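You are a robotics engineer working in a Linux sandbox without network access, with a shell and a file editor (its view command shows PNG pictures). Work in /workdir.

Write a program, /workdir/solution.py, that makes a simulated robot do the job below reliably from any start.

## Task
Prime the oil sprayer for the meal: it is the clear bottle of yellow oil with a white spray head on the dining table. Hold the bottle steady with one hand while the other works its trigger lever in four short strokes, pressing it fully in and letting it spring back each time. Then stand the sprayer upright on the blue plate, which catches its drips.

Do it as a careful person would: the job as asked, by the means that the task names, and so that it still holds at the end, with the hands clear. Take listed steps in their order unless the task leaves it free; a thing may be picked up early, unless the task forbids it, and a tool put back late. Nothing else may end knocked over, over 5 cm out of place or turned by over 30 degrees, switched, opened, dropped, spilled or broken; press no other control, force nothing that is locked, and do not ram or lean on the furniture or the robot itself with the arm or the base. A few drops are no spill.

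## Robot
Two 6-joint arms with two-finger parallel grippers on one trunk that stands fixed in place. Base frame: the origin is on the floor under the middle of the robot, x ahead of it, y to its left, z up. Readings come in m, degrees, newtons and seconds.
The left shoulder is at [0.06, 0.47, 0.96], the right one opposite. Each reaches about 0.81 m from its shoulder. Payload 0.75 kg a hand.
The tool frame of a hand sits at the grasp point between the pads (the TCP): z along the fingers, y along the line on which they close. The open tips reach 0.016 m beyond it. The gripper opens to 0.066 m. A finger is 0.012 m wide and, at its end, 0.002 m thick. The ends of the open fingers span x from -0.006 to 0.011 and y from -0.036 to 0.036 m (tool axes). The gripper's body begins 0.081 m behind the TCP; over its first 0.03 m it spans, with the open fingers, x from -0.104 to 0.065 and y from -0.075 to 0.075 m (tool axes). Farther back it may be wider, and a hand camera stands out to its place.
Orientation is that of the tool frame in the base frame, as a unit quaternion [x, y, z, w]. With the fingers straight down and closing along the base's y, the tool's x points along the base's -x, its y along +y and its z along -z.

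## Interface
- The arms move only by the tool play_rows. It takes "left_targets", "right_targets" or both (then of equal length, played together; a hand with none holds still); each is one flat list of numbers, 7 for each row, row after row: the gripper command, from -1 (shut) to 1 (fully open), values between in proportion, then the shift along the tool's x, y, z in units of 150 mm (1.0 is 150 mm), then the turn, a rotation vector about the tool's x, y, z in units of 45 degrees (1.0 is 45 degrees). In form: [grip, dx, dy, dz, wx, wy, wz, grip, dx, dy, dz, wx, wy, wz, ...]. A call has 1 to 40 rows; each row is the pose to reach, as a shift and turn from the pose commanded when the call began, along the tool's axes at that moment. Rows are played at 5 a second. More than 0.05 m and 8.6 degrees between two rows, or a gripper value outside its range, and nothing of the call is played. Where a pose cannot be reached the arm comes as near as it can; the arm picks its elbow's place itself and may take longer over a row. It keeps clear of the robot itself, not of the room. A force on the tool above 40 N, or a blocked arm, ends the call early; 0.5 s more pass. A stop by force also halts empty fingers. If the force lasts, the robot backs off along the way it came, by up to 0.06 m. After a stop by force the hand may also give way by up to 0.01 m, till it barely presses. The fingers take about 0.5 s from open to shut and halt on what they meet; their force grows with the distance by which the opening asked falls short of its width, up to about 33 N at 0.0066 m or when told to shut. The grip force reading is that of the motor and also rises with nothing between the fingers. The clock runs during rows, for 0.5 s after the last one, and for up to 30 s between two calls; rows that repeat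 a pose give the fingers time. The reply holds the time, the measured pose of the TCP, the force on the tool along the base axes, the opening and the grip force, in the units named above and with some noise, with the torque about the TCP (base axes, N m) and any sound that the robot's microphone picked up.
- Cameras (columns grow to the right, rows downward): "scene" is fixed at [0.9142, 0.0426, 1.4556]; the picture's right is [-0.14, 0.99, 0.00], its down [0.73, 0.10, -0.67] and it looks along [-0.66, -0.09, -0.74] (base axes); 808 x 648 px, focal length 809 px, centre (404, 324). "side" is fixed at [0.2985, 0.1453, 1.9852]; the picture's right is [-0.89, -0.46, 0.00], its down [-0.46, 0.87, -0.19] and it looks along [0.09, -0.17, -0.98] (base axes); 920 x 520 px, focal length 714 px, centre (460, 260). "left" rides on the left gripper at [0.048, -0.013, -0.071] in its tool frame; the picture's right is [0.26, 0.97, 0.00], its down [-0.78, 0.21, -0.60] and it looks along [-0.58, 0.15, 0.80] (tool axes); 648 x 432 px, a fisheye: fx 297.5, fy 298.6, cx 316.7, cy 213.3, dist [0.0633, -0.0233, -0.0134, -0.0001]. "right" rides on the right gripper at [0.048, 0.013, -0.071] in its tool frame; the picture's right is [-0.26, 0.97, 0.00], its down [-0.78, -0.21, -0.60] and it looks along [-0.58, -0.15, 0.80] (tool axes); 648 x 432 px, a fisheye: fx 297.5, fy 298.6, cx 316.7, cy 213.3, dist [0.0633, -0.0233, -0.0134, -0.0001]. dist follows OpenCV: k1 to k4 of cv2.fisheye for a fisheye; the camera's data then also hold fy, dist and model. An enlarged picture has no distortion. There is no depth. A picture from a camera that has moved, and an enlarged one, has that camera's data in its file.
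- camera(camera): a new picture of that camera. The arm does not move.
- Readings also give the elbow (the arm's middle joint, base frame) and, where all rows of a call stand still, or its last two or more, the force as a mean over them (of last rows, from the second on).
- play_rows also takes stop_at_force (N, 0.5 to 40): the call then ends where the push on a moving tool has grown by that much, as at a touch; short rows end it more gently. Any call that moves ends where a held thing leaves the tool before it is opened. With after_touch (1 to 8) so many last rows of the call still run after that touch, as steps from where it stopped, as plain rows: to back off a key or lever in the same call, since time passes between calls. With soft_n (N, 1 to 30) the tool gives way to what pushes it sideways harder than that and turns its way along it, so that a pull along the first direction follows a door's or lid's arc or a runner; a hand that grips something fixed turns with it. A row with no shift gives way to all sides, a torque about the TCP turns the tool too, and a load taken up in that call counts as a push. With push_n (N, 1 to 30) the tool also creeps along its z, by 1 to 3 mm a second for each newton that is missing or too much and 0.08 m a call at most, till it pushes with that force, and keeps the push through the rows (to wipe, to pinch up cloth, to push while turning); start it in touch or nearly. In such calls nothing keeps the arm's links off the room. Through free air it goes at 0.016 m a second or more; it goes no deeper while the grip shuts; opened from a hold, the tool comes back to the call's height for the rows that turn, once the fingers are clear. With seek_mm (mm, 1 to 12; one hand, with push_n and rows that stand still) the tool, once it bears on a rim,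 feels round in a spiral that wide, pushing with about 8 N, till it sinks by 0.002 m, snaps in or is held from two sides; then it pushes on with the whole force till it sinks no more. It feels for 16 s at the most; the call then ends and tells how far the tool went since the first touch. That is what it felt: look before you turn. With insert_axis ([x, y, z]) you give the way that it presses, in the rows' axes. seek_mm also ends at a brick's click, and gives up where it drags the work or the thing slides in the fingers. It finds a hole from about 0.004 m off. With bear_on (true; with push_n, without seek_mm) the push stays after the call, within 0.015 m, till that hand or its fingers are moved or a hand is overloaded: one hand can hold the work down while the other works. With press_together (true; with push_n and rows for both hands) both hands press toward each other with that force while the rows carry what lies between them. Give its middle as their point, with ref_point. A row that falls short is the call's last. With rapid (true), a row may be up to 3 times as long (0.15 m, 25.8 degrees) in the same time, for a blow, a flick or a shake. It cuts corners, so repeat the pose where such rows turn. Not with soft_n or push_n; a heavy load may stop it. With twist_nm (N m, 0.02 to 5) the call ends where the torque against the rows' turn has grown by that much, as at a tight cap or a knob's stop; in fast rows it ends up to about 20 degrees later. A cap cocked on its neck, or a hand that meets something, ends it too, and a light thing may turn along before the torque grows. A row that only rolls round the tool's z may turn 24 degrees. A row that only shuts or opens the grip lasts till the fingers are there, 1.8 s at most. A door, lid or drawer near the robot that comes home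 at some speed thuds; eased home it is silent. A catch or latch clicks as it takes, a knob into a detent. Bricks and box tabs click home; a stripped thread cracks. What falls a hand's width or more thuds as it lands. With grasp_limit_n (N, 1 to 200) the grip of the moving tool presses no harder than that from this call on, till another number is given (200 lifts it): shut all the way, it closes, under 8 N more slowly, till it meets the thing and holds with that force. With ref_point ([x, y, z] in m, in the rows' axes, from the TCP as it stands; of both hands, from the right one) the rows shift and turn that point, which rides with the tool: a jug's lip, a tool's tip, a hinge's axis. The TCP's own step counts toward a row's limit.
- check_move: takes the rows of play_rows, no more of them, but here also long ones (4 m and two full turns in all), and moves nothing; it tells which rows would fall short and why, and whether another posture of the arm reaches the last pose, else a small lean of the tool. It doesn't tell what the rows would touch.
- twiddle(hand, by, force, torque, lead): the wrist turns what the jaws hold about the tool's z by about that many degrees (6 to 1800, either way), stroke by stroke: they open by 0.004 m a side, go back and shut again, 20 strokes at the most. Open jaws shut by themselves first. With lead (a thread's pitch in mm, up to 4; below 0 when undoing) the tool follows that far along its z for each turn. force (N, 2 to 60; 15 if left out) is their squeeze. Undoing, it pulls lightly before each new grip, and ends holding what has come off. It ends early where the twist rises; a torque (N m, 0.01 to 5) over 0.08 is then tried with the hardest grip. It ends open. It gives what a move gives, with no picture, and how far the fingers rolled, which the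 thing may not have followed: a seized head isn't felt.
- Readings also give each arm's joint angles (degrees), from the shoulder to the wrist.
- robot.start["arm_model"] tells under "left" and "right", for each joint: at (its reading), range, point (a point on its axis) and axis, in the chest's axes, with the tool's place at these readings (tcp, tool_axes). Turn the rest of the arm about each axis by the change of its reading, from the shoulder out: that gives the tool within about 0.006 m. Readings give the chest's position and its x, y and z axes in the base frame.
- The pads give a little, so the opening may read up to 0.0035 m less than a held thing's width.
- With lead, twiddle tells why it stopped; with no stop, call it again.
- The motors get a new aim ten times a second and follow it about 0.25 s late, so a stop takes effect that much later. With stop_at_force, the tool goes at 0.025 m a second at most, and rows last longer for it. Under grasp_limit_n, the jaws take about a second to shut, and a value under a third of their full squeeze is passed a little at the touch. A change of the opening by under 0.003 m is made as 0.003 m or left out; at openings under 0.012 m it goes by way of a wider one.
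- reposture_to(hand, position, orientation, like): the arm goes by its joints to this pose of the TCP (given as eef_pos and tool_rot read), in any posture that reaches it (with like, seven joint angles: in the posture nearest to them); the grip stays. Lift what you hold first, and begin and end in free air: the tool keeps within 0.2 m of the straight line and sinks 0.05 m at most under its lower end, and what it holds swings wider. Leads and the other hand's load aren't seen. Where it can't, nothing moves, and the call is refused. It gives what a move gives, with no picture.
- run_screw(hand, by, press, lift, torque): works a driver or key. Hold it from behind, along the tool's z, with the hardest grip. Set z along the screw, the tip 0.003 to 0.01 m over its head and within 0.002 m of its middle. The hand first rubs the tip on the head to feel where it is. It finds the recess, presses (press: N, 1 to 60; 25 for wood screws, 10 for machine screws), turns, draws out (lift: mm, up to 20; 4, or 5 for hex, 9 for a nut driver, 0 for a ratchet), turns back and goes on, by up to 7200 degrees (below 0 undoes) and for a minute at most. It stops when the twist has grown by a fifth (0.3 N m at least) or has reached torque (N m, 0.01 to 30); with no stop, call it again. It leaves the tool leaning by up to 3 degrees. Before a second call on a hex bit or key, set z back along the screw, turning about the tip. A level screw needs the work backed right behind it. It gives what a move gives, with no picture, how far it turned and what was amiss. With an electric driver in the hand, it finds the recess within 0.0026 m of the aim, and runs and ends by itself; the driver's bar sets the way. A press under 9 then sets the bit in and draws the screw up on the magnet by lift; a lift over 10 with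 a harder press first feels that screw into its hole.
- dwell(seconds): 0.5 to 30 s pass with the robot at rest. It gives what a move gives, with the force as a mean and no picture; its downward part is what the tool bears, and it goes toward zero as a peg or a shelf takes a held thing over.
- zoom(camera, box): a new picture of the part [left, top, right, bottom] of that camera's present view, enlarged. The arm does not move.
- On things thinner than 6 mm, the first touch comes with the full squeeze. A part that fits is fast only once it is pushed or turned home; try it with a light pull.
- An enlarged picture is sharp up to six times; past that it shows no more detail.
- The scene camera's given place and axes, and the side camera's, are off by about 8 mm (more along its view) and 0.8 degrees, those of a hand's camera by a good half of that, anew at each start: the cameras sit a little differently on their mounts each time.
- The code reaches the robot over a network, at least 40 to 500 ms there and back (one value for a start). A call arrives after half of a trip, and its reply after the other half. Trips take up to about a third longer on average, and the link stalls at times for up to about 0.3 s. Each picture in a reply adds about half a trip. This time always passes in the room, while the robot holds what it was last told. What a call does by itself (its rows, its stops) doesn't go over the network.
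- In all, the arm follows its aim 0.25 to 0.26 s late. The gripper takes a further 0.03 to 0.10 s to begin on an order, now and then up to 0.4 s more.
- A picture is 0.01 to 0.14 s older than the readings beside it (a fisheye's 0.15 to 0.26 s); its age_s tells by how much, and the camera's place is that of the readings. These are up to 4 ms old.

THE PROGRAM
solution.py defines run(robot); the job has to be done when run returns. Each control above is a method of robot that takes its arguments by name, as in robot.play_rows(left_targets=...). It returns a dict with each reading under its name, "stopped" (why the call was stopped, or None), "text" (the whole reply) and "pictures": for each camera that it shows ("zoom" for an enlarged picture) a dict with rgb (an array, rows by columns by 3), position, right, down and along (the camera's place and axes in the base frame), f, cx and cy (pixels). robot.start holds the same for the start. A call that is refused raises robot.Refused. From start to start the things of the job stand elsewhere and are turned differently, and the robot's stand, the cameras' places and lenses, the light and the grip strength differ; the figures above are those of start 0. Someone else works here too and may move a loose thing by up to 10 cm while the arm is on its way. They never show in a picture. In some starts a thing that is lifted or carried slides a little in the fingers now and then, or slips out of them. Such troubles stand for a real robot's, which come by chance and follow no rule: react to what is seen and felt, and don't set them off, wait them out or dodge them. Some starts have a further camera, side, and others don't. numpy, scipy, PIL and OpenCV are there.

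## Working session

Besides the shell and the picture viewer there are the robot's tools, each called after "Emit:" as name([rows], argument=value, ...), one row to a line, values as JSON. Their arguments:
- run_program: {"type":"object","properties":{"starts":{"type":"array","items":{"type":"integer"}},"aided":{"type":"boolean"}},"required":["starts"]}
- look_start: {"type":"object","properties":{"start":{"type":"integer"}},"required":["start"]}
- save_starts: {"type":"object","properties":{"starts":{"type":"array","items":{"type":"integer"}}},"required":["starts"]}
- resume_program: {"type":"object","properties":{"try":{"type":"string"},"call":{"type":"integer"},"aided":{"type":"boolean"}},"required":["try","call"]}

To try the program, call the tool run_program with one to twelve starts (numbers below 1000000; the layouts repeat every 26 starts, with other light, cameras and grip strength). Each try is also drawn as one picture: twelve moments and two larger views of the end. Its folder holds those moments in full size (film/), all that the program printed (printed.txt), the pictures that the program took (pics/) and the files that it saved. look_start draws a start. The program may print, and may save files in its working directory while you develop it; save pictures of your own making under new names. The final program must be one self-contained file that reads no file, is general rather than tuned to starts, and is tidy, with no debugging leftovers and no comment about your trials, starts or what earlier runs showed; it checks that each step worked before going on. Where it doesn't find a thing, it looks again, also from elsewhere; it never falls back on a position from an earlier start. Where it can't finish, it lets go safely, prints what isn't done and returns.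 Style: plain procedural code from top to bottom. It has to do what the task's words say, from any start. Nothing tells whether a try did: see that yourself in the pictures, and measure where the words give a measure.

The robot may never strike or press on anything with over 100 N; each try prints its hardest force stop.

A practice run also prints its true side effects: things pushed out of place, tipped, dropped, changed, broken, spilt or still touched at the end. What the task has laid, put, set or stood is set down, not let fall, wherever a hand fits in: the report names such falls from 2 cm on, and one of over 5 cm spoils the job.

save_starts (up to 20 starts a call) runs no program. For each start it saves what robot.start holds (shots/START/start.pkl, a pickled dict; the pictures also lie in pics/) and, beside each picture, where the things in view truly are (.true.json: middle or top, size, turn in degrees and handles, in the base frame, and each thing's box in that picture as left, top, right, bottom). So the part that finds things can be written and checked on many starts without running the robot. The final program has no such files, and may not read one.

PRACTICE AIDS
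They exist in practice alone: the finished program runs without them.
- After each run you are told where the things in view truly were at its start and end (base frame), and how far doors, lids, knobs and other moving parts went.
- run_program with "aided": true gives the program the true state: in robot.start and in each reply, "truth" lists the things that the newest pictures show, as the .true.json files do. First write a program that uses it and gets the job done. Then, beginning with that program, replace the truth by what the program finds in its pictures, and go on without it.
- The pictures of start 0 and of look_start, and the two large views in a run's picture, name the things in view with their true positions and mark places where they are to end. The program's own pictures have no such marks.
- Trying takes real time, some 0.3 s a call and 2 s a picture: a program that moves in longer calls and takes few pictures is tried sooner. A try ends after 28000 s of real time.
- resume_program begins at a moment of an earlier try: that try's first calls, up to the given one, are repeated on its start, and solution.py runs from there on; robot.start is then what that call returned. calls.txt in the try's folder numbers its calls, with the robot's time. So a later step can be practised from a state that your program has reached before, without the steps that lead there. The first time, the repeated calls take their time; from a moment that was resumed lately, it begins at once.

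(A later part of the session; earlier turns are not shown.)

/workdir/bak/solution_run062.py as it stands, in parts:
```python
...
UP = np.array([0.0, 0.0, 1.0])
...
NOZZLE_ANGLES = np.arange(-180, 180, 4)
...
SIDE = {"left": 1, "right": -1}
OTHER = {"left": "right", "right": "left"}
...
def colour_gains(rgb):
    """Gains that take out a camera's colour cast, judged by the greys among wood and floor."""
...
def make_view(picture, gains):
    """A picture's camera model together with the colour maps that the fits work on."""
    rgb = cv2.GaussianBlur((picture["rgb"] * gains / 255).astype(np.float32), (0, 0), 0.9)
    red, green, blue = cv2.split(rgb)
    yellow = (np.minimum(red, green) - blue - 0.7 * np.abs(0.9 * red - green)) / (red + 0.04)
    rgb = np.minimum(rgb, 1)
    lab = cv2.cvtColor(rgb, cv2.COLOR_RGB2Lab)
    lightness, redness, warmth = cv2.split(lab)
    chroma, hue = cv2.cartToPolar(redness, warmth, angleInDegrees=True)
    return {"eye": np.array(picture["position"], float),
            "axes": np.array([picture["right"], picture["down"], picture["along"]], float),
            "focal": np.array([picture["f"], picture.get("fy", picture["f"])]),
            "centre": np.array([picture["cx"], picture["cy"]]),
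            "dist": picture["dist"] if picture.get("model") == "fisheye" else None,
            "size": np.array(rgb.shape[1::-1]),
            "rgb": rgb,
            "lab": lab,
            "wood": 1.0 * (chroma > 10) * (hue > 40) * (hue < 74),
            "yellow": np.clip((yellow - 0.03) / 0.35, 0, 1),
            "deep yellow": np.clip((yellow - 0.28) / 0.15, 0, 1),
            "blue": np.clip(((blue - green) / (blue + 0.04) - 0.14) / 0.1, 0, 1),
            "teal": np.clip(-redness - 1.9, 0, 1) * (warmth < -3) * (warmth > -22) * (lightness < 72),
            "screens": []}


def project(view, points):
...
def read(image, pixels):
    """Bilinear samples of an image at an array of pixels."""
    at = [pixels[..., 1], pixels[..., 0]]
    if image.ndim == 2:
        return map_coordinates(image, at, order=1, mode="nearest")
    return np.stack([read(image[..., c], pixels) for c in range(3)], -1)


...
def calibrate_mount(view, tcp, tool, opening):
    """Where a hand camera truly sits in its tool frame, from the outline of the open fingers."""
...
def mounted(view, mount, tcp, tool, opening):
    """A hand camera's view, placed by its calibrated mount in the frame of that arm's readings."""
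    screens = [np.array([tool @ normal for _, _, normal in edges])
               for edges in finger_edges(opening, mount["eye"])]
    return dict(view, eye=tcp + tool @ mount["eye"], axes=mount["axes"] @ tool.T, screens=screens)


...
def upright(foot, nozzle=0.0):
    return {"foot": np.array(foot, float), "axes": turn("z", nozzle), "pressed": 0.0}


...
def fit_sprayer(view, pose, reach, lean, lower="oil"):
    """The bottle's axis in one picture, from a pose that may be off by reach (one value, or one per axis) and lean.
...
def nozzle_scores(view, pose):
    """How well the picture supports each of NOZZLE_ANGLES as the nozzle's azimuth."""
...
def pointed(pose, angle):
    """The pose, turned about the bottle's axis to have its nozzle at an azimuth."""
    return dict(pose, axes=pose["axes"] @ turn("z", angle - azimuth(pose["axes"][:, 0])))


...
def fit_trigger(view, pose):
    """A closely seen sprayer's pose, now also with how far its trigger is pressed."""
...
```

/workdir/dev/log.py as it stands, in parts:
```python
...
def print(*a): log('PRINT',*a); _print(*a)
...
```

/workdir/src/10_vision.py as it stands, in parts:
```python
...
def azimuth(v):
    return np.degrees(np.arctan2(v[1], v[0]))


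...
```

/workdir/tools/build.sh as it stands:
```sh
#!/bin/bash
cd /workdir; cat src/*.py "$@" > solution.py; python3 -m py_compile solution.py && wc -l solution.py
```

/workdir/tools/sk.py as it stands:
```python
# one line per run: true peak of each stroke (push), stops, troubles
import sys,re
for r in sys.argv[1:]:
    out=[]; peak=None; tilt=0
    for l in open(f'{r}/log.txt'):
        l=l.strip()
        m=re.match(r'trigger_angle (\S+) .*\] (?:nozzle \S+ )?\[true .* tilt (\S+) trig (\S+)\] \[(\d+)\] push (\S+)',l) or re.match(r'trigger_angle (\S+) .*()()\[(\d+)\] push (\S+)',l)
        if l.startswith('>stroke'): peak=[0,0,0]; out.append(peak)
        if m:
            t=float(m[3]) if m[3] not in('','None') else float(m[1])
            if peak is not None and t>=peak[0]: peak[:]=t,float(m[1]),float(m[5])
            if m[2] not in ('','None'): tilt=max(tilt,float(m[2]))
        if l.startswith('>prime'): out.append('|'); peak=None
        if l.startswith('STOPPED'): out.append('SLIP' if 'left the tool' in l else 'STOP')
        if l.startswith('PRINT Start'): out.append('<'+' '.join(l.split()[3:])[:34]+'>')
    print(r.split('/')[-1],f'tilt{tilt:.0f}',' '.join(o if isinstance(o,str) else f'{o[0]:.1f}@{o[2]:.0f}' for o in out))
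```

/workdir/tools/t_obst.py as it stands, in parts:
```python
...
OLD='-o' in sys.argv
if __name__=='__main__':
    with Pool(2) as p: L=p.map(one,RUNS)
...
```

```bash
cd /workdir; cat > tools/count.py <<'EOF'
# trigger angles in the holder's pictures of a finished try (no log needed); also a strip of crops -> /tmp/strip_<run>.png
import sys,glob,json,os,numpy as np,cv2
from multiprocessing import Pool
S={}; exec(open('/workdir/bak/solution_run062.py').read(),S); globals().update({k:v for k,v in S.items() if not k.startswith('__') and k!='run'})
def load(f):
    p=json.load(open(f[:-4]+'.json')); p['rgb']=cv2.imread(f)[:,:,::-1].copy(); return p
def tool_of(p,h):
    s=SIDE[h]; A=np.array([[.26*s,.97,0],[-.78,.21*s,-.6],[-.58,.15*s,.8]]); u,_,v=np.linalg.svd(A); A=u@v
    T=np.array([p['right'],p['down'],p['along']]).T@A; u,_,v=np.linalg.svd(T); T=u@v
    return np.array(p['position'])-T@[.048,-.013*s,-.071],T
def one(r):
    fs=sorted(f for f in glob.glob(r+'/pics/*.png') if not os.path.basename(f).startswith('000'))
    fs.sort(key=lambda f:int(os.path.basename(f).split('_')[0]))
    cam=lambda f:f[:-4].split('_')[-1]; pos=lambda f:np.array(json.load(open(f[:-4]+'.json'))['position'])
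    groups=[]
    for i,f in enumerate(fs):
        if groups and cam(f)==cam(groups[-1][0]) and np.linalg.norm(pos(f)-pos(groups[-1][0]))<0.035: groups[-1].append(f)
        else: groups.append([f])
    out=[];crops=[]
    for g in groups:
        h=cam(g[0]); k=fs.index(g[0])
        if h not in SIDE or len(g)<2 or k<2 or cam(fs[k-1])!=OTHER[h] or cam(fs[k-2])!=OTHER[h]: continue
        p0=load(f'{r}/pics/000_{h}.png'); gains=colour_gains(p0['rgb']); mount=calibrate_mount(make_view(p0,gains),*tool_of(p0,h),0.066)
        pose=None; seq=[]
        for f in g:
            p=load(f); tcp,T=tool_of(p,h); v=mounted(make_view(p,gains),mount,tcp,T,0.058)
            if pose is None:
                pose=fit_sprayer(v,upright(tcp-0.112*UP),(0.01,0.01,0.03),14); pose=pointed(pose,NOZZLE_ANGLES[nozzle_scores(v,pose).argmax()])
            else: pose=fit_sprayer(v,dict(foot=tcp+T@held[0],axes=T@held[1],pressed=0.0),(0.01,0.01,0.03),14)
            pose=fit_trigger(v,pose); held=((pose['foot']-tcp)@T,T.T@pose['axes']); seq.append(pose['pressed'])
            c=project(v,pose['foot']+pose['axes']@[0.035,0,0.195]).astype(int); im=cv2.copyMakeBorder(p['rgb'][:,:,::-1],80,80,80,80,cv2.BORDER_CONSTANT)
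            c=np.clip(c,0,[647,431]); im=cv2.resize(im[c[1]:c[1]+160,c[0]+15:c[0]+145],(91,112),interpolation=cv2.INTER_AREA); cv2.putText(im,f'{seq[-1]:.0f}',(2,12),0,0.45,(0,0,255),1); crops.append(im)
        out.append(seq)
    n=0; down=False
    for a in sum(out,[]):
        if a>17.4 and not down: n+=1; down=True
        if a<5: down=False
    if crops: cv2.imwrite(f'/tmp/strip_{os.path.basename(r)}.png',np.hstack(crops))
    return f"{os.path.basename(r)} strokes {n} | "+' | '.join(' '.join(f'{a:.0f}' for a in s) for s in out)
if __name__=='__main__':
    with Pool(2) as P:
        for l in P.imap(one,sys.argv[1:]): print(l,flush=True)
EOF
time python3 tools/count.py runs/062_*
```

```text
062_start300 strokes 4 | -1 14 15 19 19 19 -0 19 0 19 0 20 1 -2 | -2 -2 -1
062_start301 strokes 0 | 
062_start302 strokes 4 | -2 -0 3 -3 -3 -3 -1 | 3 15 16 18 19 20 -4 20 -3 20 -2 20 -2
062_start303 strokes 4 | 1 10 12 16 18 20 -1 21 1 20 20 1 20 1 -0
062_start304 strokes 4 | 1 12 14 18 20 20 1 20 20 1 18 20 1 18 19 1
062_start305 strokes 4 | -3 18 19 20 -4 20 -4 20 -4 20 -4 3
062_start306 strokes 4 | 0 13 14 16 18 20 20 1 21 -1 20 -1 20 -1 2
062_start307 strokes 4 | 0 14 18 20 2 20 -1 20 1 20 1 3
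062_start308 strokes 3 | -1 -1 1 | 8 15 17 20 21 6 20 2 20 2 20 2
062_start309 strokes 3 | -2 -3 -3 -2 1 20 6 21 2 23 0 11 20 -0 16
062_start310 strokes 4 | -2 8 11 14 16 19 20 1 20 1 20 1 20 1
062_start311 strokes 4 | -1 15 18 20 0 20 0 20 -2 20 -3
real	1m14.305s
user	2m22.839s
sys	0m1.931s
```

```bash
cd /workdir; python3 - <<'EOF'
import cv2,numpy as np
a=[cv2.imread(f'/tmp/strip_062_start{s}.png') for s in (308,309,305)]
w=max(x.shape[1] for x in a)
cv2.imwrite('/tmp/a.png',np.vstack([cv2.copyMakeBorder(x,0,4,0,w-x.shape[1],cv2.BORDER_CONSTANT) for x in a]))
EOF
ls runs/062_start301/pics | grep png | sed 's/.png//; s/_right/R/; s/_left/L/; s/_scene/S/' | tr '\n' ' '
```

```text
000L 000R 000S 000_side 003R 004L 008R 009L 010S 014S 015R 017R 020R 022R 025R 027R 028R 032R 036R 038R 041R 043R 046R 048R 053R 054L 058R 059L 060S 069S 070R 072R 075R 077R 080R 082R 084R 085R 090R 093R 096R 098R 100R 103R 108R 109L 112R 113L 114S 118S 119R 121R 123R 126R 128R 130R 133R 135R 138R 139S 140L 142L 143R 152R 156R 158R 160R 162R 165R 167R 172R 173L 176R 177L 178S 181S 182R 184R 186R 188R 191R 193R 195R 197R 200R 202R 203S 204L 207L 210R 213L 217R 224R 226R 228R 230R 232R 237R 239R 243R 245R 248R 250R 258R 263R 265R 267S 268L 269R 277R 281R 283R 285R 287R 289R 291R 296R 297L 300R 301L 302S 305R 306L 307S 310R 311L 312S 
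```

View /tmp/a.png

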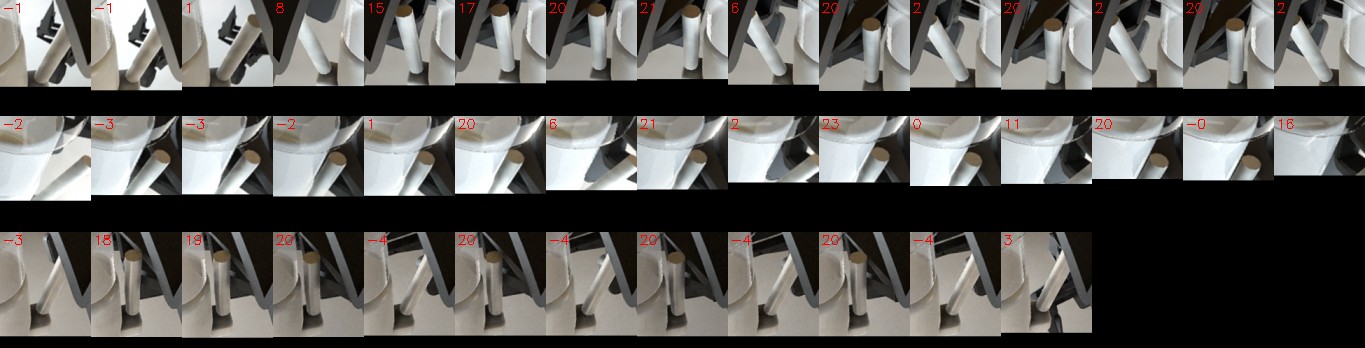

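```bash
cd /workdir; python3 - <<'EOF'
s=open('tools/count.py').read()
s=s.replace("if h not in SIDE or len(g)<2 or k<2 or cam(fs[k-1])!=OTHER[h] or cam(fs[k-2])!=OTHER[h]: continue","if h not in SIDE or len(g)<2 or k<2 or cam(fs[k-1])!=OTHER[h] or cam(fs[k-2])=='scene': continue")
a=s.index("            if pose is None:"); b=s.index("; held=((pose")
s=s[:a]+'''            d=azimuth(T[:,2])
            if pose is None: starts=[upright(tcp-0.112*UP,d+k) for k in (-102,-90,-78,78,90,102)]
            else: starts=[dict(foot=tcp+T@held[0],axes=T@held[1],pressed=0.0)]+[upright(tcp-0.112*UP,azimuth((T@held[1])[:,0])+k) for k in (-7,7)]
            pose=max((fit_trigger(v,fit_sprayer(v,x,(0.01,0.01,0.03),14)) for x in starts),key=merit)'''+s[b:]
s=s.replace("if a<5: down=False","if a<7: down=False")
open('tools/count.py','w').write(s)
EOF
time python3 tools/count.py runs/062_start30[189]; python3 - <<'EOF'
import cv2,numpy as np
a=[cv2.imread(f'/tmp/strip_062_start{s}.png') for s in (301,309)]
w=max(x.shape[1] for x in a)
cv2.imwrite('/tmp/a.png',np.vstack([cv2.copyMakeBorder(x,0,4,0,w-x.shape[1],cv2.BORDER_CONSTANT) for x in a]))
EOF
```

```text
062_start301 strokes 4 | -2 13 15 19 21 -2 21 -2 21 2 21 0
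062_start308 strokes 4 | 2 -1 -2 | -1 11 14 18 20 2 20 2 20 2 20 2
062_start309 strokes 4 | 1 13 14 18 20 20 0 19 1 19 20 0 19 19 0
real	1m14.183s
user	1m55.560s
sys	0m1.297s
```

View /tmp/a.png

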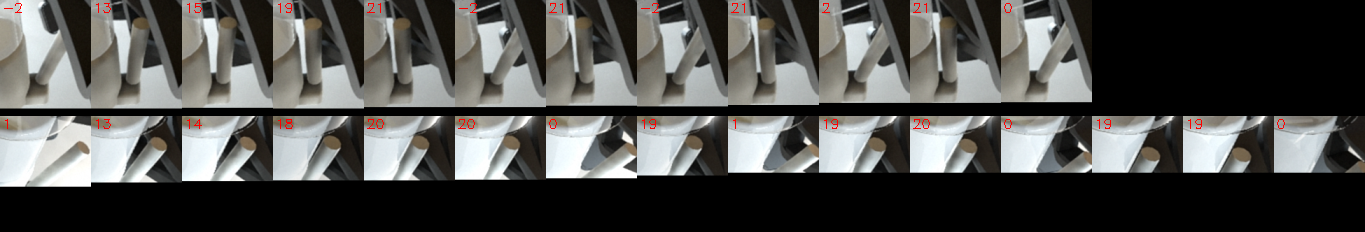

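```bash
cd /workdir; bash tools/build.sh dev/log.py
```

```text
1686 solution.py
```

Emit:
run_program(starts=[305,520,521,522,523,524,525,526,527,528,529,530], aided=true)

```text
start 305: the program ran to its end; ended at 338 s after 166 calls; force stops 1, the hardest at 40 N; side effects: none; picture: runs/063_start305/film.png
truly, at the start (base frame, m): oil sprayer middle [0.34, -0.162, 0.87], turned -117.0 degrees; oil sprayer trigger middle [0.357, -0.128, 0.943], turned to -0.0 degrees (shut 0.0, open 20.0); side plate middle [0.552, -0.028, 0.761], turned 45.0 degrees; mug middle [0.323, -0.418, 0.798], turned -155.0 degrees; tea jug middle [0.653, -0.378, 0.807], turned -115.0 degrees
truly, at the end (base frame, m): oil sprayer middle [0.549, -0.027, 0.875], turned -18.0 degrees; oil sprayer trigger middle [0.514, -0.015, 0.948], turned to -0.0 degrees (shut 0.0, open 20.0); side plate middle [0.552, -0.028, 0.761], turned 45.0 degrees; mug middle [0.323, -0.418, 0.798], turned -155.0 degrees
truly, parts that move: oil sprayer trigger turns from 0 (shut) to 20 (open) degrees: -0 at the start, -0 to 20 on the way, -0 at the end
The sprayer is primed and stands on the blue plate.

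start 520: the program ran to its end; ended at 186 s after 114 calls; force stops 0; side effects: none; picture: runs/063_start520/film.png
truly, at the start (base frame, m): oil sprayer middle [0.487, -0.123, 0.87], turned -35.0 degrees; oil sprayer trigger middle [0.456, -0.101, 0.943], turned to -0.0 degrees (shut 0.0, open 20.0); side plate middle [0.51, 0.07, 0.761], turned 90.0 degrees; mug middle [0.624, -0.367, 0.798], turned -110.0 degrees
truly, at the end (base frame, m): oil sprayer middle [0.514, 0.063, 0.875], turned -27.0 degrees; oil sprayer trigger middle [0.481, 0.08, 0.948], turned to -0.0 degrees (shut 0.0, open 20.0); side plate middle [0.51, 0.07, 0.761], turned 90.0 degrees
truly, parts that move: oil sprayer trigger turns from 0 (shut) to 20 (open) degrees: -0 at the start, -0 to 20 on the way, -0 at the end
The sprayer is primed and stands on the blue plate.

start 521: the program ran to its end; ended at 334 s after 181 calls; force stops 0; side effects: none; picture: runs/063_start521/film.png
truly, at the start (base frame, m): oil sprayer middle [0.343, -0.22, 0.87], turned 175.0 degrees; oil sprayer trigger middle [0.38, -0.224, 0.943], turned to -0.0 degrees (shut 0.0, open 20.0); side plate middle [0.544, 0.019, 0.761], turned 130.0 degrees; mug middle [0.323, -0.418, 0.798], turned -155.0 degrees; tea jug middle [0.653, -0.378, 0.807], turned -115.0 degrees; dinner plate middle [0.481, -0.58, 0.761], turned 45.0 degrees
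truly, at the end (base frame, m): oil sprayer middle [0.54, 0.016, 0.875], turned -37.0 degrees; oil sprayer trigger middle [0.51, 0.039, 0.948], turned to -0.0 degrees (shut 0.0, open 20.0); side plate middle [0.544, 0.019, 0.761], turned 130.0 degrees; mug middle [0.323, -0.418, 0.798], turned -155.0 degrees
truly, parts that move: oil sprayer trigger turns from 0 (shut) to 20 (open) degrees: -0 at the start, -0 to 20 on the way, -0 at the end
The sprayer is primed and stands on the blue plate.

start 522: the program ran to its end; ended at 204 s after 119 calls; force stops 0; side effects: none; picture: runs/063_start522/film.png
truly, at the start (base frame, m): oil sprayer middle [0.59, -0.208, 0.87], turned 71.0 degrees; oil sprayer trigger middle [0.578, -0.243, 0.943], turned to -0.0 degrees (shut 0.0, open 20.0); side plate middle [0.509, 0.045, 0.761], turned -89.0 degrees
truly, at the end (base frame, m): oil sprayer middle [0.515, 0.048, 0.875], turned 175.0 degrees; oil sprayer trigger middle [0.552, 0.045, 0.948], turned to -0.0 degrees (shut 0.0, open 20.0); side plate middle [0.509, 0.045, 0.761], turned -89.0 degrees
truly, parts that move: oil sprayer trigger turns from 0 (shut) to 20 (open) degrees: -0 at the start, -0 to 20 on the way, -0 at the end
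The sprayer is primed and stands on the blue plate.

start 523: the program ran to its end; ended at 183 s after 116 calls; force stops 0; side effects: none; picture: runs/063_start523/film.png
truly, at the start (base frame, m): oil sprayer middle [0.635, -0.182, 0.87], turned -91.0 degrees; oil sprayer trigger middle [0.636, -0.145, 0.943], turned to -0.0 degrees (shut 0.0, open 20.0); side plate middle [0.494, 0.074, 0.761], turned -5.0 degrees
truly, at the end (base frame, m): oil sprayer middle [0.491, 0.079, 0.875], turned -26.0 degrees; oil sprayer trigger middle [0.457, 0.096, 0.948], turned to -0.0 degrees (shut 0.0, open 20.0); side plate middle [0.494, 0.074, 0.761], turned -5.0 degrees
truly, parts that move: oil sprayer trigger turns from 0 (shut) to 20 (open) degrees: -0 at the start, -0 to 20 on the way, -0 at the end
The sprayer is primed and stands on the blue plate.

start 524: the program ran to its end; ended at 167 s after 108 calls; force stops 0; side effects: none; picture: runs/063_start524/film.png
truly, at the start (base frame, m): oil sprayer middle [0.536, -0.122, 0.87], turned -62.0 degrees; oil sprayer trigger middle [0.519, -0.089, 0.943], turned to -0.0 degrees (shut 0.0, open 20.0); side plate middle [0.51, 0.07, 0.761], turned 90.0 degrees; mug middle [0.624, -0.367, 0.798], turned -110.0 degrees
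truly, at the end (base frame, m): oil sprayer middle [0.516, 0.074, 0.875], turned -1.0 degrees; oil sprayer trigger middle [0.478, 0.074, 0.948], turned to -0.0 degrees (shut 0.0, open 20.0); side plate middle [0.51, 0.07, 0.761], turned 90.0 degrees
truly, parts that move: oil sprayer trigger turns from 0 (shut) to 20 (open) degrees: -0 at the start, -0 to 20 on the way, -0 at the end
The sprayer is primed and stands on the blue plate.

start 525: the program ran to its end; ended at 413 s after 210 calls; force stops 0; side effects: none; picture: runs/063_start525/film.png
truly, at the start (base frame, m): oil sprayer middle [0.627, -0.172, 0.87], turned 152.0 degrees; oil sprayer trigger middle [0.66, -0.189, 0.943], turned to -0.0 degrees (shut 0.0, open 20.0); side plate middle [0.51, 0.12, 0.761], turned 90.0 degrees
truly, at the end (base frame, m): oil sprayer middle [0.512, 0.12, 0.875], turned -30.0 degrees; oil sprayer trigger middle [0.479, 0.139, 0.948], turned to -0.0 degrees (shut 0.0, open 20.0); side plate middle [0.51, 0.12, 0.761], turned 90.0 degrees
truly, parts that move: oil sprayer trigger turns from 0 (shut) to 20 (open) degrees: -0 at the start, -0 to 20 on the way, -0 at the end
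Starting again: the bottle is not seen between the fingers
The sprayer is primed and stands on the blue plate.

start 526: the program ran to its end; ended at 188 s after 112 calls; force stops 0; side effects: none; picture: runs/063_start526/film.png
truly, at the start (base frame, m): oil sprayer middle [0.559, -0.042, 0.87], turned -9.0 degrees; oil sprayer trigger middle [0.522, -0.036, 0.943], turned to -0.0 degrees (shut 0.0, open 20.0); side plate middle [0.51, 0.12, 0.761], turned 90.0 degrees; mug middle [0.624, -0.317, 0.798], turned -110.0 degrees
truly, at the end (base frame, m): oil sprayer middle [0.509, 0.12, 0.875], turned -22.0 degrees; oil sprayer trigger middle [0.474, 0.134, 0.948], turned to -0.0 degrees (shut 0.0, open 20.0); side plate middle [0.51, 0.12, 0.761], turned 90.0 degrees
truly, parts that move: oil sprayer trigger turns from 0 (shut) to 20 (open) degrees: -0 at the start, -0 to 20 on the way, -0 at the end
The sprayer is primed and stands on the blue plate.

start 527: the program ran to its end; ended at 299 s after 172 calls; force stops 0; side effects: none; picture: runs/063_start527/film.png
truly, at the start (base frame, m): oil sprayer middle [0.559, -0.131, 0.87], turned 138.0 degrees; oil sprayer trigger middle [0.587, -0.156, 0.943], turned to -0.0 degrees (shut 0.0, open 20.0); side plate middle [0.51, 0.07, 0.761], turned 90.0 degrees; mug middle [0.624, -0.367, 0.798], turned -110.0 degrees
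truly, at the end (base frame, m): oil sprayer middle [0.505, 0.077, 0.875], turned -20.0 degrees; oil sprayer trigger middle [0.47, 0.09, 0.948], turned to -0.0 degrees (shut 0.0, open 20.0); side plate middle [0.51, 0.07, 0.761], turned 90.0 degrees
truly, parts that move: oil sprayer trigger turns from 0 (shut) to 20 (open) degrees: -0 at the start, -0 to 20 on the way, -0 at the end
The sprayer is primed and stands on the blue plate.

start 528: the program ran to its end; ended at 182 s after 120 calls; force stops 0; side effects: none; picture: runs/063_start528/film.png
truly, at the start (base frame, m): oil sprayer middle [0.604, -0.129, 0.87], turned -47.0 degrees; oil sprayer trigger middle [0.579, -0.102, 0.943], turned to -0.0 degrees (shut 0.0, open 20.0); side plate middle [0.51, 0.12, 0.761], turned 90.0 degrees; mug middle [0.624, -0.317, 0.798], turned -110.0 degrees
truly, at the end (base frame, m): oil sprayer middle [0.509, 0.12, 0.875], turned -29.0 degrees; oil sprayer trigger middle [0.477, 0.139, 0.948], turned to -0.0 degrees (shut 0.0, open 20.0); side plate middle [0.51, 0.12, 0.761], turned 90.0 degrees
truly, parts that move: oil sprayer trigger turns from 0 (shut) to 20 (open) degrees: -0 at the start, -0 to 20 on the way, -0 at the end
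The sprayer is primed and stands on the blue plate.

start 529: the program ran to its end; ended at 374 s after 251 calls; force stops 0; side effects: none; picture: runs/063_start529/film.png
truly, at the start (base frame, m): oil sprayer middle [0.461, -0.06, 0.87], turned 112.0 degrees; oil sprayer trigger middle [0.475, -0.095, 0.943], turned to -0.0 degrees (shut 0.0, open 20.0); side plate middle [0.47, 0.115, 0.761], turned 3.0 degrees
truly, at the end (base frame, m): oil sprayer middle [0.462, 0.112, 0.875], turned -7.0 degrees; oil sprayer trigger middle [0.425, 0.117, 0.948], turned to -0.0 degrees (shut 0.0, open 20.0); side plate middle [0.47, 0.115, 0.761], turned 3.0 degrees; mug middle [0.624, -0.267, 0.798], turned -110.0 degrees
truly, parts that move: oil sprayer trigger turns from 0 (shut) to 20 (open) degrees: -0 at the start, -0 to 20 on the way, -0 at the end
Starting again: a move of the right hand was stopped: stopped in row 7 (right hand): the held thing left the tool; the commanded pose is now the measured one
The sprayer is primed and stands on the blue plate.

start 530: the program ran to its end; ended at 189 s after 114 calls; force stops 0; side effects: none; picture: runs/063_start530/film.png
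truly, at the start (base frame, m): oil sprayer middle [0.545, -0.191, 0.87], turned -142.0 degrees; oil sprayer trigger middle [0.575, -0.167, 0.943], turned to -0.0 degrees (shut 0.0, open 20.0); side plate middle [0.483, -0.018, 0.761], turned -91.0 degrees
truly, at the end (base frame, m): oil sprayer middle [0.479, -0.015, 0.875], turned -9.0 degrees; oil sprayer trigger middle [0.442, -0.01, 0.948], turned to -0.0 degrees (shut 0.0, open 20.0); side plate middle [0.483, -0.018, 0.761], turned -91.0 degrees
truly, parts that move: oil sprayer trigger turns from 0 (shut) to 20 (open) degrees: -0 at the start, -0 to 20 on the way, -0 at the end
The sprayer is primed and stands on the blue plate.
```

```bash
cd /workdir; python3 tools/sk.py runs/063_*; grep -n -B8 -A10 STOPPED runs/063_start305/log.txt | cut -c1-230; echo; grep -n -B12 -A8 'PRINT Starting' runs/063_start525/log.txt | cut -c1-230
```

```text
063_start305 tilt3 STOP | 20.0@16 20.0@16 20.0@16 20.0@16
063_start520 tilt4 | 19.6@18 20.0@18 20.0@18 20.0@18
063_start521 tilt4 | 20.0@20 20.0@18 20.0@18 20.0@18
063_start522 tilt6 | 20.0@16 20.0@12 20.0@12 20.0@12
063_start523 tilt6 | 20.0@12 20.0@12 20.0@12 20.0@12
063_start524 tilt9 | 20.0@12 20.0@12 20.0@12 20.0@12
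063_start525 tilt3 <the bottle is not seen between the> | 20.0@8 20.0@8 20.0@8 20.0@8
063_start526 tilt2 | 20.0@8 20.0@12 20.0@12 20.0@12
063_start527 tilt5 | 20.0@16 20.0@16 20.0@16 20.0@16
063_start528 tilt1 | 20.0@16 20.0@16 20.0@16 20.0@16
063_start529 tilt8 SLIP <a move of the right hand was stopp> | 20.0@18 20.0@18 20.0@18 20.0@18
063_start530 tilt8 | 20.0@8 20.0@12 20.0@8 20.0@8
55-    fit [17] foot [ 0.3987 -0.1774  0.7857] lean [-1.6  0. ] nz 53.6 q [0.7, 0.32, 1.22]
56-    hold grip point in tool [-0.  -0.1 -0.7] axis [-55.2   0.6 -15.2] nozzle -62.2 z0.789 [true (0.402,-0.180,0.789) nz 54 tilt 0 trig -0.0]
57-  >set_down #32
58-    drive r [ 0.395 -0.177  0.888] F[-3 -1 -3] o0.0579 err [-0.  -0.3  0.2] [-0.1  0.  -0.1] t67.8 [true (0.402,-0.180,0.780) nz 54 tilt 0 trig -0.0]
59-    drive r [ 0.395 -0.176  0.878] F[-2 -1 -3] o0.0579 err [-0.   0.7  0.6] [ 0.2 -0.   0.1] t70.2 [true (0.402,-0.179,0.770) nz 54 tilt 0 trig -0.0]
60-    drive r [ 0.395 -0.177  0.867] F[ 4  0 -5] o0.0567 err [ 0.3 -0.  -0.7] [ 0.1  0.  -0. ] t72.5 [true (0.403,-0.182,0.758) nz 50 tilt 1 trig -0.0]
61-    drive r [ 0.395 -0.176  0.859] F[ 2  0 -1] o0.0567 err [-0.2  0.4  1.8] [0.1 0.2 0.2] t75.0 [true (0.402,-0.181,0.750) nz 50 tilt 1 trig -0.0]
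62-    drive r [ 0.398 -0.174  0.859] F[-4 -2 10] o0.0567 err [ 2.4  2.3 11.3] [ 0.7 -0.1 -0. ] t77.5 [true (0.404,-0.179,0.750) nz 49 tilt 1 trig -0.0]
63:    STOPPED play_rows stopped in row 9 (right hand): the force on the tool passed its limit at 40 N (the readings are from after the stop); the commanded pose is now the measured one | t: 80.3
64-left_eef_pos: [0.2962, 0.2868, 1.1892]
65-left_tool_rot: [0.247, 0.954, -0.046, 0.165]
66-left_force: [2.2, -4.3, 5.7]
67-left_wrist_torque: [0.24, 0.26, 0.05]
68-left_opening: 0.066
69-left_gripper_force: 0.0
70-left_joint angles: [40.0, -19.7, 0.0, 87.2, -3.3, 93.1, 10.1]
71-left_elbow: [0.0262, 0.499, 1.2629]
72-    drive r [ 0.398 -0.174  0.858] F[-3  0  0] o0.0567 err [ 2.9  2.5 20.9] [ 1.4 -0.4 -0.4] t80.3 [true (0.405,-0.179,0.750) nz 49 tilt 0 trig -0.0]
73-  fit [18] foot [ 0.402  -0.1767  0.7464] lean [-1.3 -0.1] nz 53.2 q [0.71, 0.3, 1.18]

32-  set_grip r [ 0.623 -0.181  0.855] F[-4 -3  1] o0.0588 [true (0.622,-0.172,0.750) nz -28 tilt 0 trig -0.0]
33-  fit [11] foot [ 0.6188 -0.179   0.7447] lean [ 2.5 -0.9] nz -28.0 q [0.75, 0.41, 1.22]
34-  hold grip point in tool [-2.   0.1  0.6] axis [-55.3  -0.8 -15. ] nozzle -18.3 z0.750 [true (0.622,-0.172,0.750) nz -28 tilt 0 trig -0.0]
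35-<grasp grip point in tool [-2.   0.1  0.6] axis [-55.3  -0.8 -15. ] nozzle -18.3 shift [-0.018  0.006 -0.005] [true (0.622,-0.172,0.750) nz -28 tilt 0 trig -0.0]
36->draw_in #23
37->carry #23 [ 0.499 -0.151  0.75 ] 90
38-  drive r [ 0.623 -0.18   0.896] F[2 3 0] o0.0516 err [0.5 0.4 3.3] [-0.1 -0.5  0.2] t48.1 [true (0.621,-0.173,0.749) nz -26 tilt 3 trig -0.0]
39-  fit [12] foot [ 0.6056 -0.1657  0.7672] lean [ 11.5 -10.7] nz -27.4 q [0.3, 0.38, 0.77]
40-  fit [12] foot [ 0.6154 -0.1726  0.7389] lean [ 5.6 -6.2] nz -27.6 q [0.47, 0.2, 0.88]
41-  fit [12] foot [ 0.5955 -0.156   0.7681] lean [ 13.6 -12.9] nz -27.2 q [0.36, 0.38, 0.57]
42-  fit [12] foot [ 0.6479 -0.1688  0.7532] lean [-18.5  -6.8] nz -27.3 q [0.17, 0.32, 0.62]
43-  fit [12] foot [ 0.5928 -0.1589  0.7475] lean [ 18.8 -13.9] nz -30.0 q [0.42, 0.34, 0.8]
44:PRINT Starting again: the bottle is not seen between the fingers
45->stand #25
46-  >straighten #25
47-    fit [13] foot [ 0.6213 -0.1731  0.7453] lean [ 0.8 -3.8] nz -27.9 q [0.14, 0.63, 0.59]
48-    fit [13] foot [ 0.6214 -0.1732  0.7453] lean [ 0.8 -3.8] nz -27.8 q [0.14, 0.63, 0.59]
49-    fit [13] foot [ 0.6193 -0.1727  0.748 ] lean [ 1.7 -4.1] nz -27.8 q [0.72, 0.4, 0.73]
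50-    hold grip point in tool [35.  -0.7 10.7] axis [-55.2  -4.4 -14.6] nozzle -18.0 z0.753 [true (0.621,-0.173,0.749) nz -26 tilt 3 trig -0.0]
51-  >set_down #26
52-    drive r [ 0.624 -0.179  0.896] F[4 5 1] o0.0516 err [ 1.5  1.1 10.1] [-0.1 -0.7  0.3] t54.5 [true (0.622,-0.172,0.749) nz -26 tilt 3 trig -0.0]
```

Emit:
run_program(starts=[531,532,533,534,535,536,537,538,539,540,541,542], aided=true)

```text
start 531: the program ran to its end; ended at 241 s after 161 calls; force stops 0; side effects: none; picture: runs/064_start531/film.png
truly, at the start (base frame, m): oil sprayer middle [0.536, -0.176, 0.87], turned -169.0 degrees; oil sprayer trigger middle [0.573, -0.169, 0.943], turned to -0.0 degrees (shut 0.0, open 20.0); side plate middle [0.478, 0.054, 0.761], turned -90.0 degrees
truly, at the end (base frame, m): oil sprayer middle [0.488, 0.064, 0.875], turned 177.0 degrees; oil sprayer trigger middle [0.525, 0.061, 0.948], turned to -0.0 degrees (shut 0.0, open 20.0); side plate middle [0.478, 0.054, 0.761], turned -90.0 degrees
truly, parts that move: oil sprayer trigger turns from 0 (shut) to 20 (open) degrees: -0 at the start, -0 to 20 on the way, -0 at the end
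The sprayer is primed and stands on the blue plate.

start 532: the program ran to its end; ended at 285 s after 180 calls; force stops 0; side effects: none; picture: runs/064_start532/film.png
truly, at the start (base frame, m): oil sprayer middle [0.594, -0.167, 0.87], turned -135.0 degrees; oil sprayer trigger middle [0.62, -0.14, 0.943], turned to -0.0 degrees (shut 0.0, open 20.0); side plate middle [0.51, 0.07, 0.761], turned 90.0 degrees
truly, at the end (base frame, m): oil sprayer middle [0.51, 0.063, 0.875], turned -28.0 degrees; oil sprayer trigger middle [0.477, 0.081, 0.948], turned to -0.0 degrees (shut 0.0, open 20.0); side plate middle [0.51, 0.07, 0.761], turned 90.0 degrees
truly, parts that move: oil sprayer trigger turns from 0 (shut) to 20 (open) degrees: -0 at the start, -0 to 20 on the way, -0 at the end
Starting again: the bottle has slid in the fingers
The sprayer is primed and stands on the blue plate.

start 533: the program ran to its end; ended at 292 s after 176 calls; force stops 0; side effects: none; picture: runs/064_start533/film.png
truly, at the start (base frame, m): oil sprayer middle [0.514, -0.031, 0.87], turned 62.0 degrees; oil sprayer trigger middle [0.497, -0.064, 0.943], turned to -0.0 degrees (shut 0.0, open 20.0); side plate middle [0.49, 0.236, 0.761], turned -7.0 degrees
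truly, at the end (base frame, m): oil sprayer middle [0.49, 0.226, 0.875], turned 3.0 degrees; oil sprayer trigger middle [0.452, 0.224, 0.948], turned to -0.0 degrees (shut 0.0, open 20.0); side plate middle [0.49, 0.236, 0.761], turned -7.0 degrees
truly, parts that move: oil sprayer trigger turns from 0 (shut) to 20 (open) degrees: -0 at the start, -0 to 20 on the way, -0 at the end
Starting again: the bottle has slid in the fingers
The sprayer is primed and stands on the blue plate.

start 534: the program ran to its end; ended at 295 s after 178 calls; force stops 0; side effects: none; picture: runs/064_start534/film.png
truly, at the start (base frame, m): oil sprayer middle [0.607, -0.189, 0.87], turned 118.0 degrees; oil sprayer trigger middle [0.625, -0.221, 0.943], turned to -0.0 degrees (shut 0.0, open 20.0); side plate middle [0.478, 0.019, 0.761], turned 88.0 degrees
truly, at the end (base frame, m): oil sprayer middle [0.48, 0.006, 0.875], turned -180.0 degrees; oil sprayer trigger middle [0.518, 0.006, 0.948], turned to -0.0 degrees (shut 0.0, open 20.0); side plate middle [0.478, 0.019, 0.761], turned 88.0 degrees
truly, parts that move: oil sprayer trigger turns from 0 (shut) to 20 (open) degrees: -0 at the start, -0 to 20 on the way, -0 at the end
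Starting again: the holding hand does not see the trigger
The sprayer is primed and stands on the blue plate.

start 535: the program ran to its end; ended at 288 s after 174 calls; force stops 0; side effects: none; picture: runs/064_start535/film.png
truly, at the start (base frame, m): oil sprayer middle [0.543, -0.187, 0.87], turned 145.0 degrees; oil sprayer trigger middle [0.574, -0.209, 0.943], turned to -0.0 degrees (shut 0.0, open 20.0); side plate middle [0.56, 0.07, 0.761], turned 90.0 degrees
truly, at the end (base frame, m): oil sprayer middle [0.559, 0.07, 0.875], turned -31.0 degrees; oil sprayer trigger middle [0.527, 0.089, 0.948], turned to -0.0 degrees (shut 0.0, open 20.0); side plate middle [0.56, 0.07, 0.761], turned 90.0 degrees
truly, parts that move: oil sprayer trigger turns from 0 (shut) to 20 (open) degrees: -0 at the start, -0 to 20 on the way, -0 at the end
The sprayer is primed and stands on the blue plate.

start 536: the program ran to its end; ended at 301 s after 182 calls; force stops 0; side effects: none; picture: runs/064_start536/film.png
truly, at the start (base frame, m): oil sprayer middle [0.341, -0.148, 0.87], turned -23.0 degrees; oil sprayer trigger middle [0.307, -0.134, 0.943], turned to -0.0 degrees (shut 0.0, open 20.0); side plate middle [0.52, -0.055, 0.761], turned 132.0 degrees; mug middle [0.322, -0.418, 0.798], turned -155.0 degrees; tea jug middle [0.653, -0.378, 0.807], turned -115.0 degrees; dinner plate middle [0.481, -0.58, 0.761], turned 45.0 degrees
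truly, at the end (base frame, m): oil sprayer middle [0.519, -0.053, 0.875], turned -6.0 degrees; oil sprayer trigger middle [0.482, -0.049, 0.948], turned to -0.0 degrees (shut 0.0, open 20.0); side plate middle [0.52, -0.055, 0.761], turned 132.0 degrees; mug middle [0.322, -0.418, 0.798], turned -155.0 degrees
truly, parts that move: oil sprayer trigger turns from 0 (shut) to 20 (open) degrees: -0 at the start, -0 to 20 on the way, -0 at the end
The sprayer is primed and stands on the blue plate.

start 537: the program ran to its end; ended at 391 s after 234 calls; force stops 0; side effects: none; picture: runs/064_start537/film.png
truly, at the start (base frame, m): oil sprayer middle [0.526, -0.168, 0.87], turned 101.0 degrees; oil sprayer trigger middle [0.533, -0.205, 0.943], turned to -0.0 degrees (shut 0.0, open 20.0); side plate middle [0.525, 0.064, 0.761], turned 0.0 degrees; mug middle [0.674, -0.367, 0.798], turned -110.0 degrees
truly, at the end (base frame, m): oil sprayer middle [0.525, 0.057, 0.875], turned 27.0 degrees; oil sprayer trigger middle [0.492, 0.04, 0.948], turned to -0.0 degrees (shut 0.0, open 20.0); side plate middle [0.525, 0.064, 0.761], turned 0.0 degrees
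truly, parts that move: oil sprayer trigger turns from 0 (shut) to 20 (open) degrees: -0 at the start, -0 to 20 on the way, -0 at the end
Starting again: the free hand does not find the trigger
The sprayer is primed and stands on the blue plate.

start 538: the program ran to its end; ended at 294 s after 189 calls; force stops 0; side effects: none; picture: runs/064_start538/film.png
truly, at the start (base frame, m): oil sprayer middle [0.468, -0.111, 0.87], turned -94.0 degrees; oil sprayer trigger middle [0.471, -0.074, 0.943], turned to -0.0 degrees (shut 0.0, open 20.0); side plate middle [0.48, 0.164, 0.761], turned -179.0 degrees; mug middle [0.624, -0.317, 0.798], turned -110.0 degrees
truly, at the end (base frame, m): oil sprayer middle [0.48, 0.161, 0.875], turned -1.0 degrees; oil sprayer trigger middle [0.442, 0.162, 0.948], turned to -0.0 degrees (shut 0.0, open 20.0); side plate middle [0.48, 0.164, 0.761], turned -179.0 degrees; mug middle [0.624, -0.317, 0.798], turned -110.0 degrees
truly, parts that move: oil sprayer trigger turns from 0 (shut) to 20 (open) degrees: -0 at the start, -0 to 20 on the way, -0 at the end
The sprayer is primed and stands on the blue plate.

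start 539: the program ran to its end; ended at 279 s after 171 calls; force stops 1, the hardest at 40 N; side effects: none; picture: runs/064_start539/film.png
truly, at the start (base frame, m): oil sprayer middle [0.34, -0.162, 0.87], turned -117.0 degrees; oil sprayer trigger middle [0.357, -0.128, 0.943], turned to -0.0 degrees (shut 0.0, open 20.0); side plate middle [0.552, -0.028, 0.761], turned 45.0 degrees; mug middle [0.323, -0.418, 0.798], turned -155.0 degrees
truly, at the end (base frame, m): oil sprayer middle [0.554, -0.023, 0.875], turned -5.0 degrees; oil sprayer trigger middle [0.517, -0.019, 0.948], turned to -0.0 degrees (shut 0.0, open 20.0); side plate middle [0.552, -0.028, 0.761], turned 45.0 degrees; mug middle [0.323, -0.418, 0.798], turned -155.0 degrees
truly, parts that move: oil sprayer trigger turns from 0 (shut) to 20 (open) degrees: -0 at the start, -0 to 20 on the way, -0 at the end
The sprayer is primed and stands on the blue plate.

start 540: the program ran to its end; ended at 315 s after 174 calls; force stops 0; side effects: none; picture: runs/064_start540/film.png
truly, at the start (base frame, m): oil sprayer middle [0.366, -0.145, 0.87], turned 93.0 degrees; oil sprayer trigger middle [0.367, -0.182, 0.943], turned to -0.0 degrees (shut 0.0, open 20.0); side plate middle [0.552, -0.028, 0.761], turned 45.0 degrees; mug middle [0.322, -0.418, 0.798], turned -155.0 degrees
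truly, at the end (base frame, m): oil sprayer middle [0.548, -0.028, 0.875], turned -22.0 degrees; oil sprayer trigger middle [0.514, -0.013, 0.948], turned to -0.0 degrees (shut 0.0, open 20.0); side plate middle [0.552, -0.028, 0.761], turned 45.0 degrees; mug middle [0.322, -0.418, 0.798], turned -155.0 degrees
truly, parts that move: oil sprayer trigger turns from 0 (shut) to 20 (open) degrees: -0 at the start, -0 to 20 on the way, -0 at the end; table turntable top turns from 0 (shut) to 360 (open) degrees: -0 at the start, -0 to -0 on the way, -0 at the end
The sprayer is primed and stands on the blue plate.

start 541: the program ran to its end; ended at 316 s after 175 calls; force stops 0; side effects: none; picture: runs/064_start541/film.png
truly, at the start (base frame, m): oil sprayer middle [0.675, -0.129, 0.87], turned -8.0 degrees; oil sprayer trigger middle [0.638, -0.125, 0.943], turned to -0.0 degrees (shut 0.0, open 20.0); side plate middle [0.508, -0.008, 0.761], turned 6.0 degrees
truly, at the end (base frame, m): oil sprayer middle [0.506, 0.0, 0.875], turned -12.0 degrees; oil sprayer trigger middle [0.469, 0.008, 0.948], turned to -0.0 degrees (shut 0.0, open 20.0); side plate middle [0.508, -0.008, 0.761], turned 6.0 degrees
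truly, parts that move: oil sprayer trigger turns from 0 (shut) to 20 (open) degrees: -0 at the start, -0 to 20 on the way, -0 at the end
The sprayer is primed and stands on the blue plate.

start 542: the program ran to its end; ended at 307 s after 176 calls; force stops 0; side effects: none; picture: runs/064_start542/film.png
truly, at the start (base frame, m): oil sprayer middle [0.517, -0.038, 0.87], turned -87.0 degrees; oil sprayer trigger middle [0.515, -0.001, 0.943], turned to -0.0 degrees (shut 0.0, open 20.0); side plate middle [0.488, 0.249, 0.761], turned 93.0 degrees
truly, at the end (base frame, m): oil sprayer middle [0.488, 0.245, 0.875], turned 6.0 degrees; oil sprayer trigger middle [0.451, 0.241, 0.948], turned to -0.0 degrees (shut 0.0, open 20.0); side plate middle [0.488, 0.249, 0.761], turned 92.0 degrees
truly, parts that move: oil sprayer trigger turns from 0 (shut) to 20 (open) degrees: -0 at the start, -0 to 20 on the way, -0 at the end
The sprayer is primed and stands on the blue plate.
```

```bash
cd /workdir; python3 tools/sk.py runs/064_*; grep -B3 STOPPED runs/064_start539/log.txt | cut -c1-200; echo; grep -B7 'PRINT Starting' runs/064_start534/log.txt | cut -c1-250;  echo; grep -B14 'PRINT Starting' runs/064_start537/log.txt | cut -c1-200
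```

```text
064_start531 tilt4 | 20.0@12 20.0@8 19.6@8 20.0@8
064_start532 tilt2 <the bottle has slid in the fingers> | 20.0@12 20.0@12 20.0@12 20.0@12
064_start533 tilt12 <the bottle has slid in the fingers> | 19.2@16 19.8@16 20.0@16 20.0@16
064_start534 tilt12 | 20.0@22 20.0@20 20.0@20 20.0@24 <the holding hand does not see the >
064_start535 tilt5 | 20.0@16 20.0@16 20.0@16 20.0@16
064_start536 tilt11 | 20.0@16 20.0@16 20.0@16 20.0@16
064_start537 tilt4 | <the free hand does not find the tr> | 20.0@16 20.0@16 20.0@16 20.0@16
064_start538 tilt3 | 20.0@22 20.0@20 20.0@20 20.0@20
064_start539 tilt8 STOP | 19.6@18 20.0@18 20.0@18 20.0@18
064_start540 tilt5 | 20.0@16 20.0@16 20.0@16 20.0@16
064_start541 tilt2 | 20.0@18 20.0@20 20.0@18 20.0@18
064_start542 tilt9 | 20.0@20 20.0@22 20.0@20 20.0@20
    drive r [ 0.422 -0.225  0.866] F[ 4  0 -5] o0.0584 err [-0.  -0.3  1.3] [0.2 0.1 0.1] t64.8 [true (0.427,-0.227,0.758) nz 50 tilt 1 trig -0.0]
    drive r [ 0.423 -0.224  0.858] F[ 7 -1 -3] o0.0584 err [1.2 0.8 3.5] [ 0.2 -0.  -0.3] t67.0 [true (0.428,-0.226,0.750) nz 50 tilt 1 trig -0.0]
    drive r [ 0.425 -0.223  0.857] F[-2 -3 10] o0.0584 err [ 2.8  1.5 12.9] [ 0.7 -0.2 -0.3] t69.2 [true (0.430,-0.225,0.750) nz 50 tilt 0 trig -0.0]
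    STOPPED play_rows stopped in row 8 (right hand): the force on the tool passed its limit at 40 N (the readings are from after the stop); the commanded pose is now the measured one | t: 71.3

    trigger_angle 18.204092399330957 grip point in tool [-2.9  1.5 -6.1] axis [-51.8   6.  -23.8] nozzle -95.9 [true (0.475,0.014,0.782) nz -1 tilt 12 trig 20.0] [33] push 20.1 F [22.0, 22.0] o0.0582 
    trigger_angle 18.92261887974324 grip point in tool [-3.1  1.2 -6.1] axis [-52.2   6.1 -22.9] nozzle -96.6 [true (0.475,0.014,0.782) nz 0 tilt 12 trig 20.0] [34] push 22.1 F [29.0, 28.0] o0.0582 
    fit [35] foot [0.4884 0.0321 0.7871] lean [-5.2 -7.3] nz -2.4 q [0.48, 0.58, 1.02]
    trigger_angle 18.75990630498801 grip point in tool [-3.4  1.3 -6.2] axis [-52.5   6.7 -21.9] nozzle -96.7 [true (0.475,0.014,0.782) nz 0 tilt 12 trig 20.0] [35] push 24.1 F [18.0, 25.0] o0.0582 
  fit [36] foot [0.4826 0.0458 0.7884] lean [ -1.7 -13.5] nz -2.8 q [0.27, 0.34, 0.82]
  fit [36] foot [0.4823 0.0539 0.7851] lean [ -1.7 -17.3] nz -2.7 q [0.33, 0.39, 0.66]
  fit [36] foot [0.4854 0.035  0.7878] lean [ -3.  -10.3] nz -3.0 q [0.68, 0.4, 0.63]
PRINT Starting again: the holding hand does not see the trigger

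  search_sprayer [18] foot [0.5044 0.0235 0.7727] lean [2.  3.7] nz -0.0 q [0.49, 0.83, 1.39]
  search_plate [0.514 0.062 0.75 ] 0.99 true [0.525, 0.064, 0.761]
  search_sprayer [19] foot [0.4956 0.0204 0.7589] lean [ 7.7 -0.4] nz -0.0 q [0.62, 0.64, 1.37]
  sight_held [(array([-0.61, -0.18, -0.77]), array([  3., -16.])), (array([ 0.43, -0.47, -0.77]), array([-20.,  -9.]))]
<check_place 0.012 believed [-20. -26.] [true (0.504,0.037,0.768) nz -4 tilt 3 trig -0.0] plate [0.525, 0.064, 0.761]
>prime #37
  >approach_trigger #37 left -104.484
    travel l [0.508 0.121 1.174] F[-14   5  -5] o0.0659 err [1.1 0.5 2.3] q[23.1, 11.6, 0.0, 83.8, -100.8, -47.4, 68.4] t66.7
    travel l [0.475 0.134 0.945] F[3 0 5] o0.0659 err [ 1.1 -0.8  2.7] q[23.3, 22.6, 0.0, 101.8, -101.1, -47.3, 68.5] t67.9
    fit [20] foot [0.5041 0.0273 0.765 ] lean [-1.  4.] nz -10.7 q [0.71, 0.81, 1.48]
    fit [20] foot [0.5041 0.0223 0.7661] lean [-0.9  4.9] nz -10.6 q [0.78, 0.63, 0.93]
    drive l [0.486 0.121 0.93 ] F[ 8 -2 -2] o0.0659 err [ 0.5  0.4 -2.3] [0.3 0.4 0.2] t72.4 [true (0.504,0.037,0.769) nz -4 tilt 3 trig -0.0]
    fit [21] foot [0.5122 0.026  0.7699] lean [-2.7  3.6] nz -10.7 q [0.61, 0.55, 1.23]
    fit [21] foot [0.5056 0.0386 0.7697] lean [-0.9  0.2] nz -10.8 q [0.83, 0.57, 0.94]
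PRINT Starting again: the free hand does not find the trigger
```

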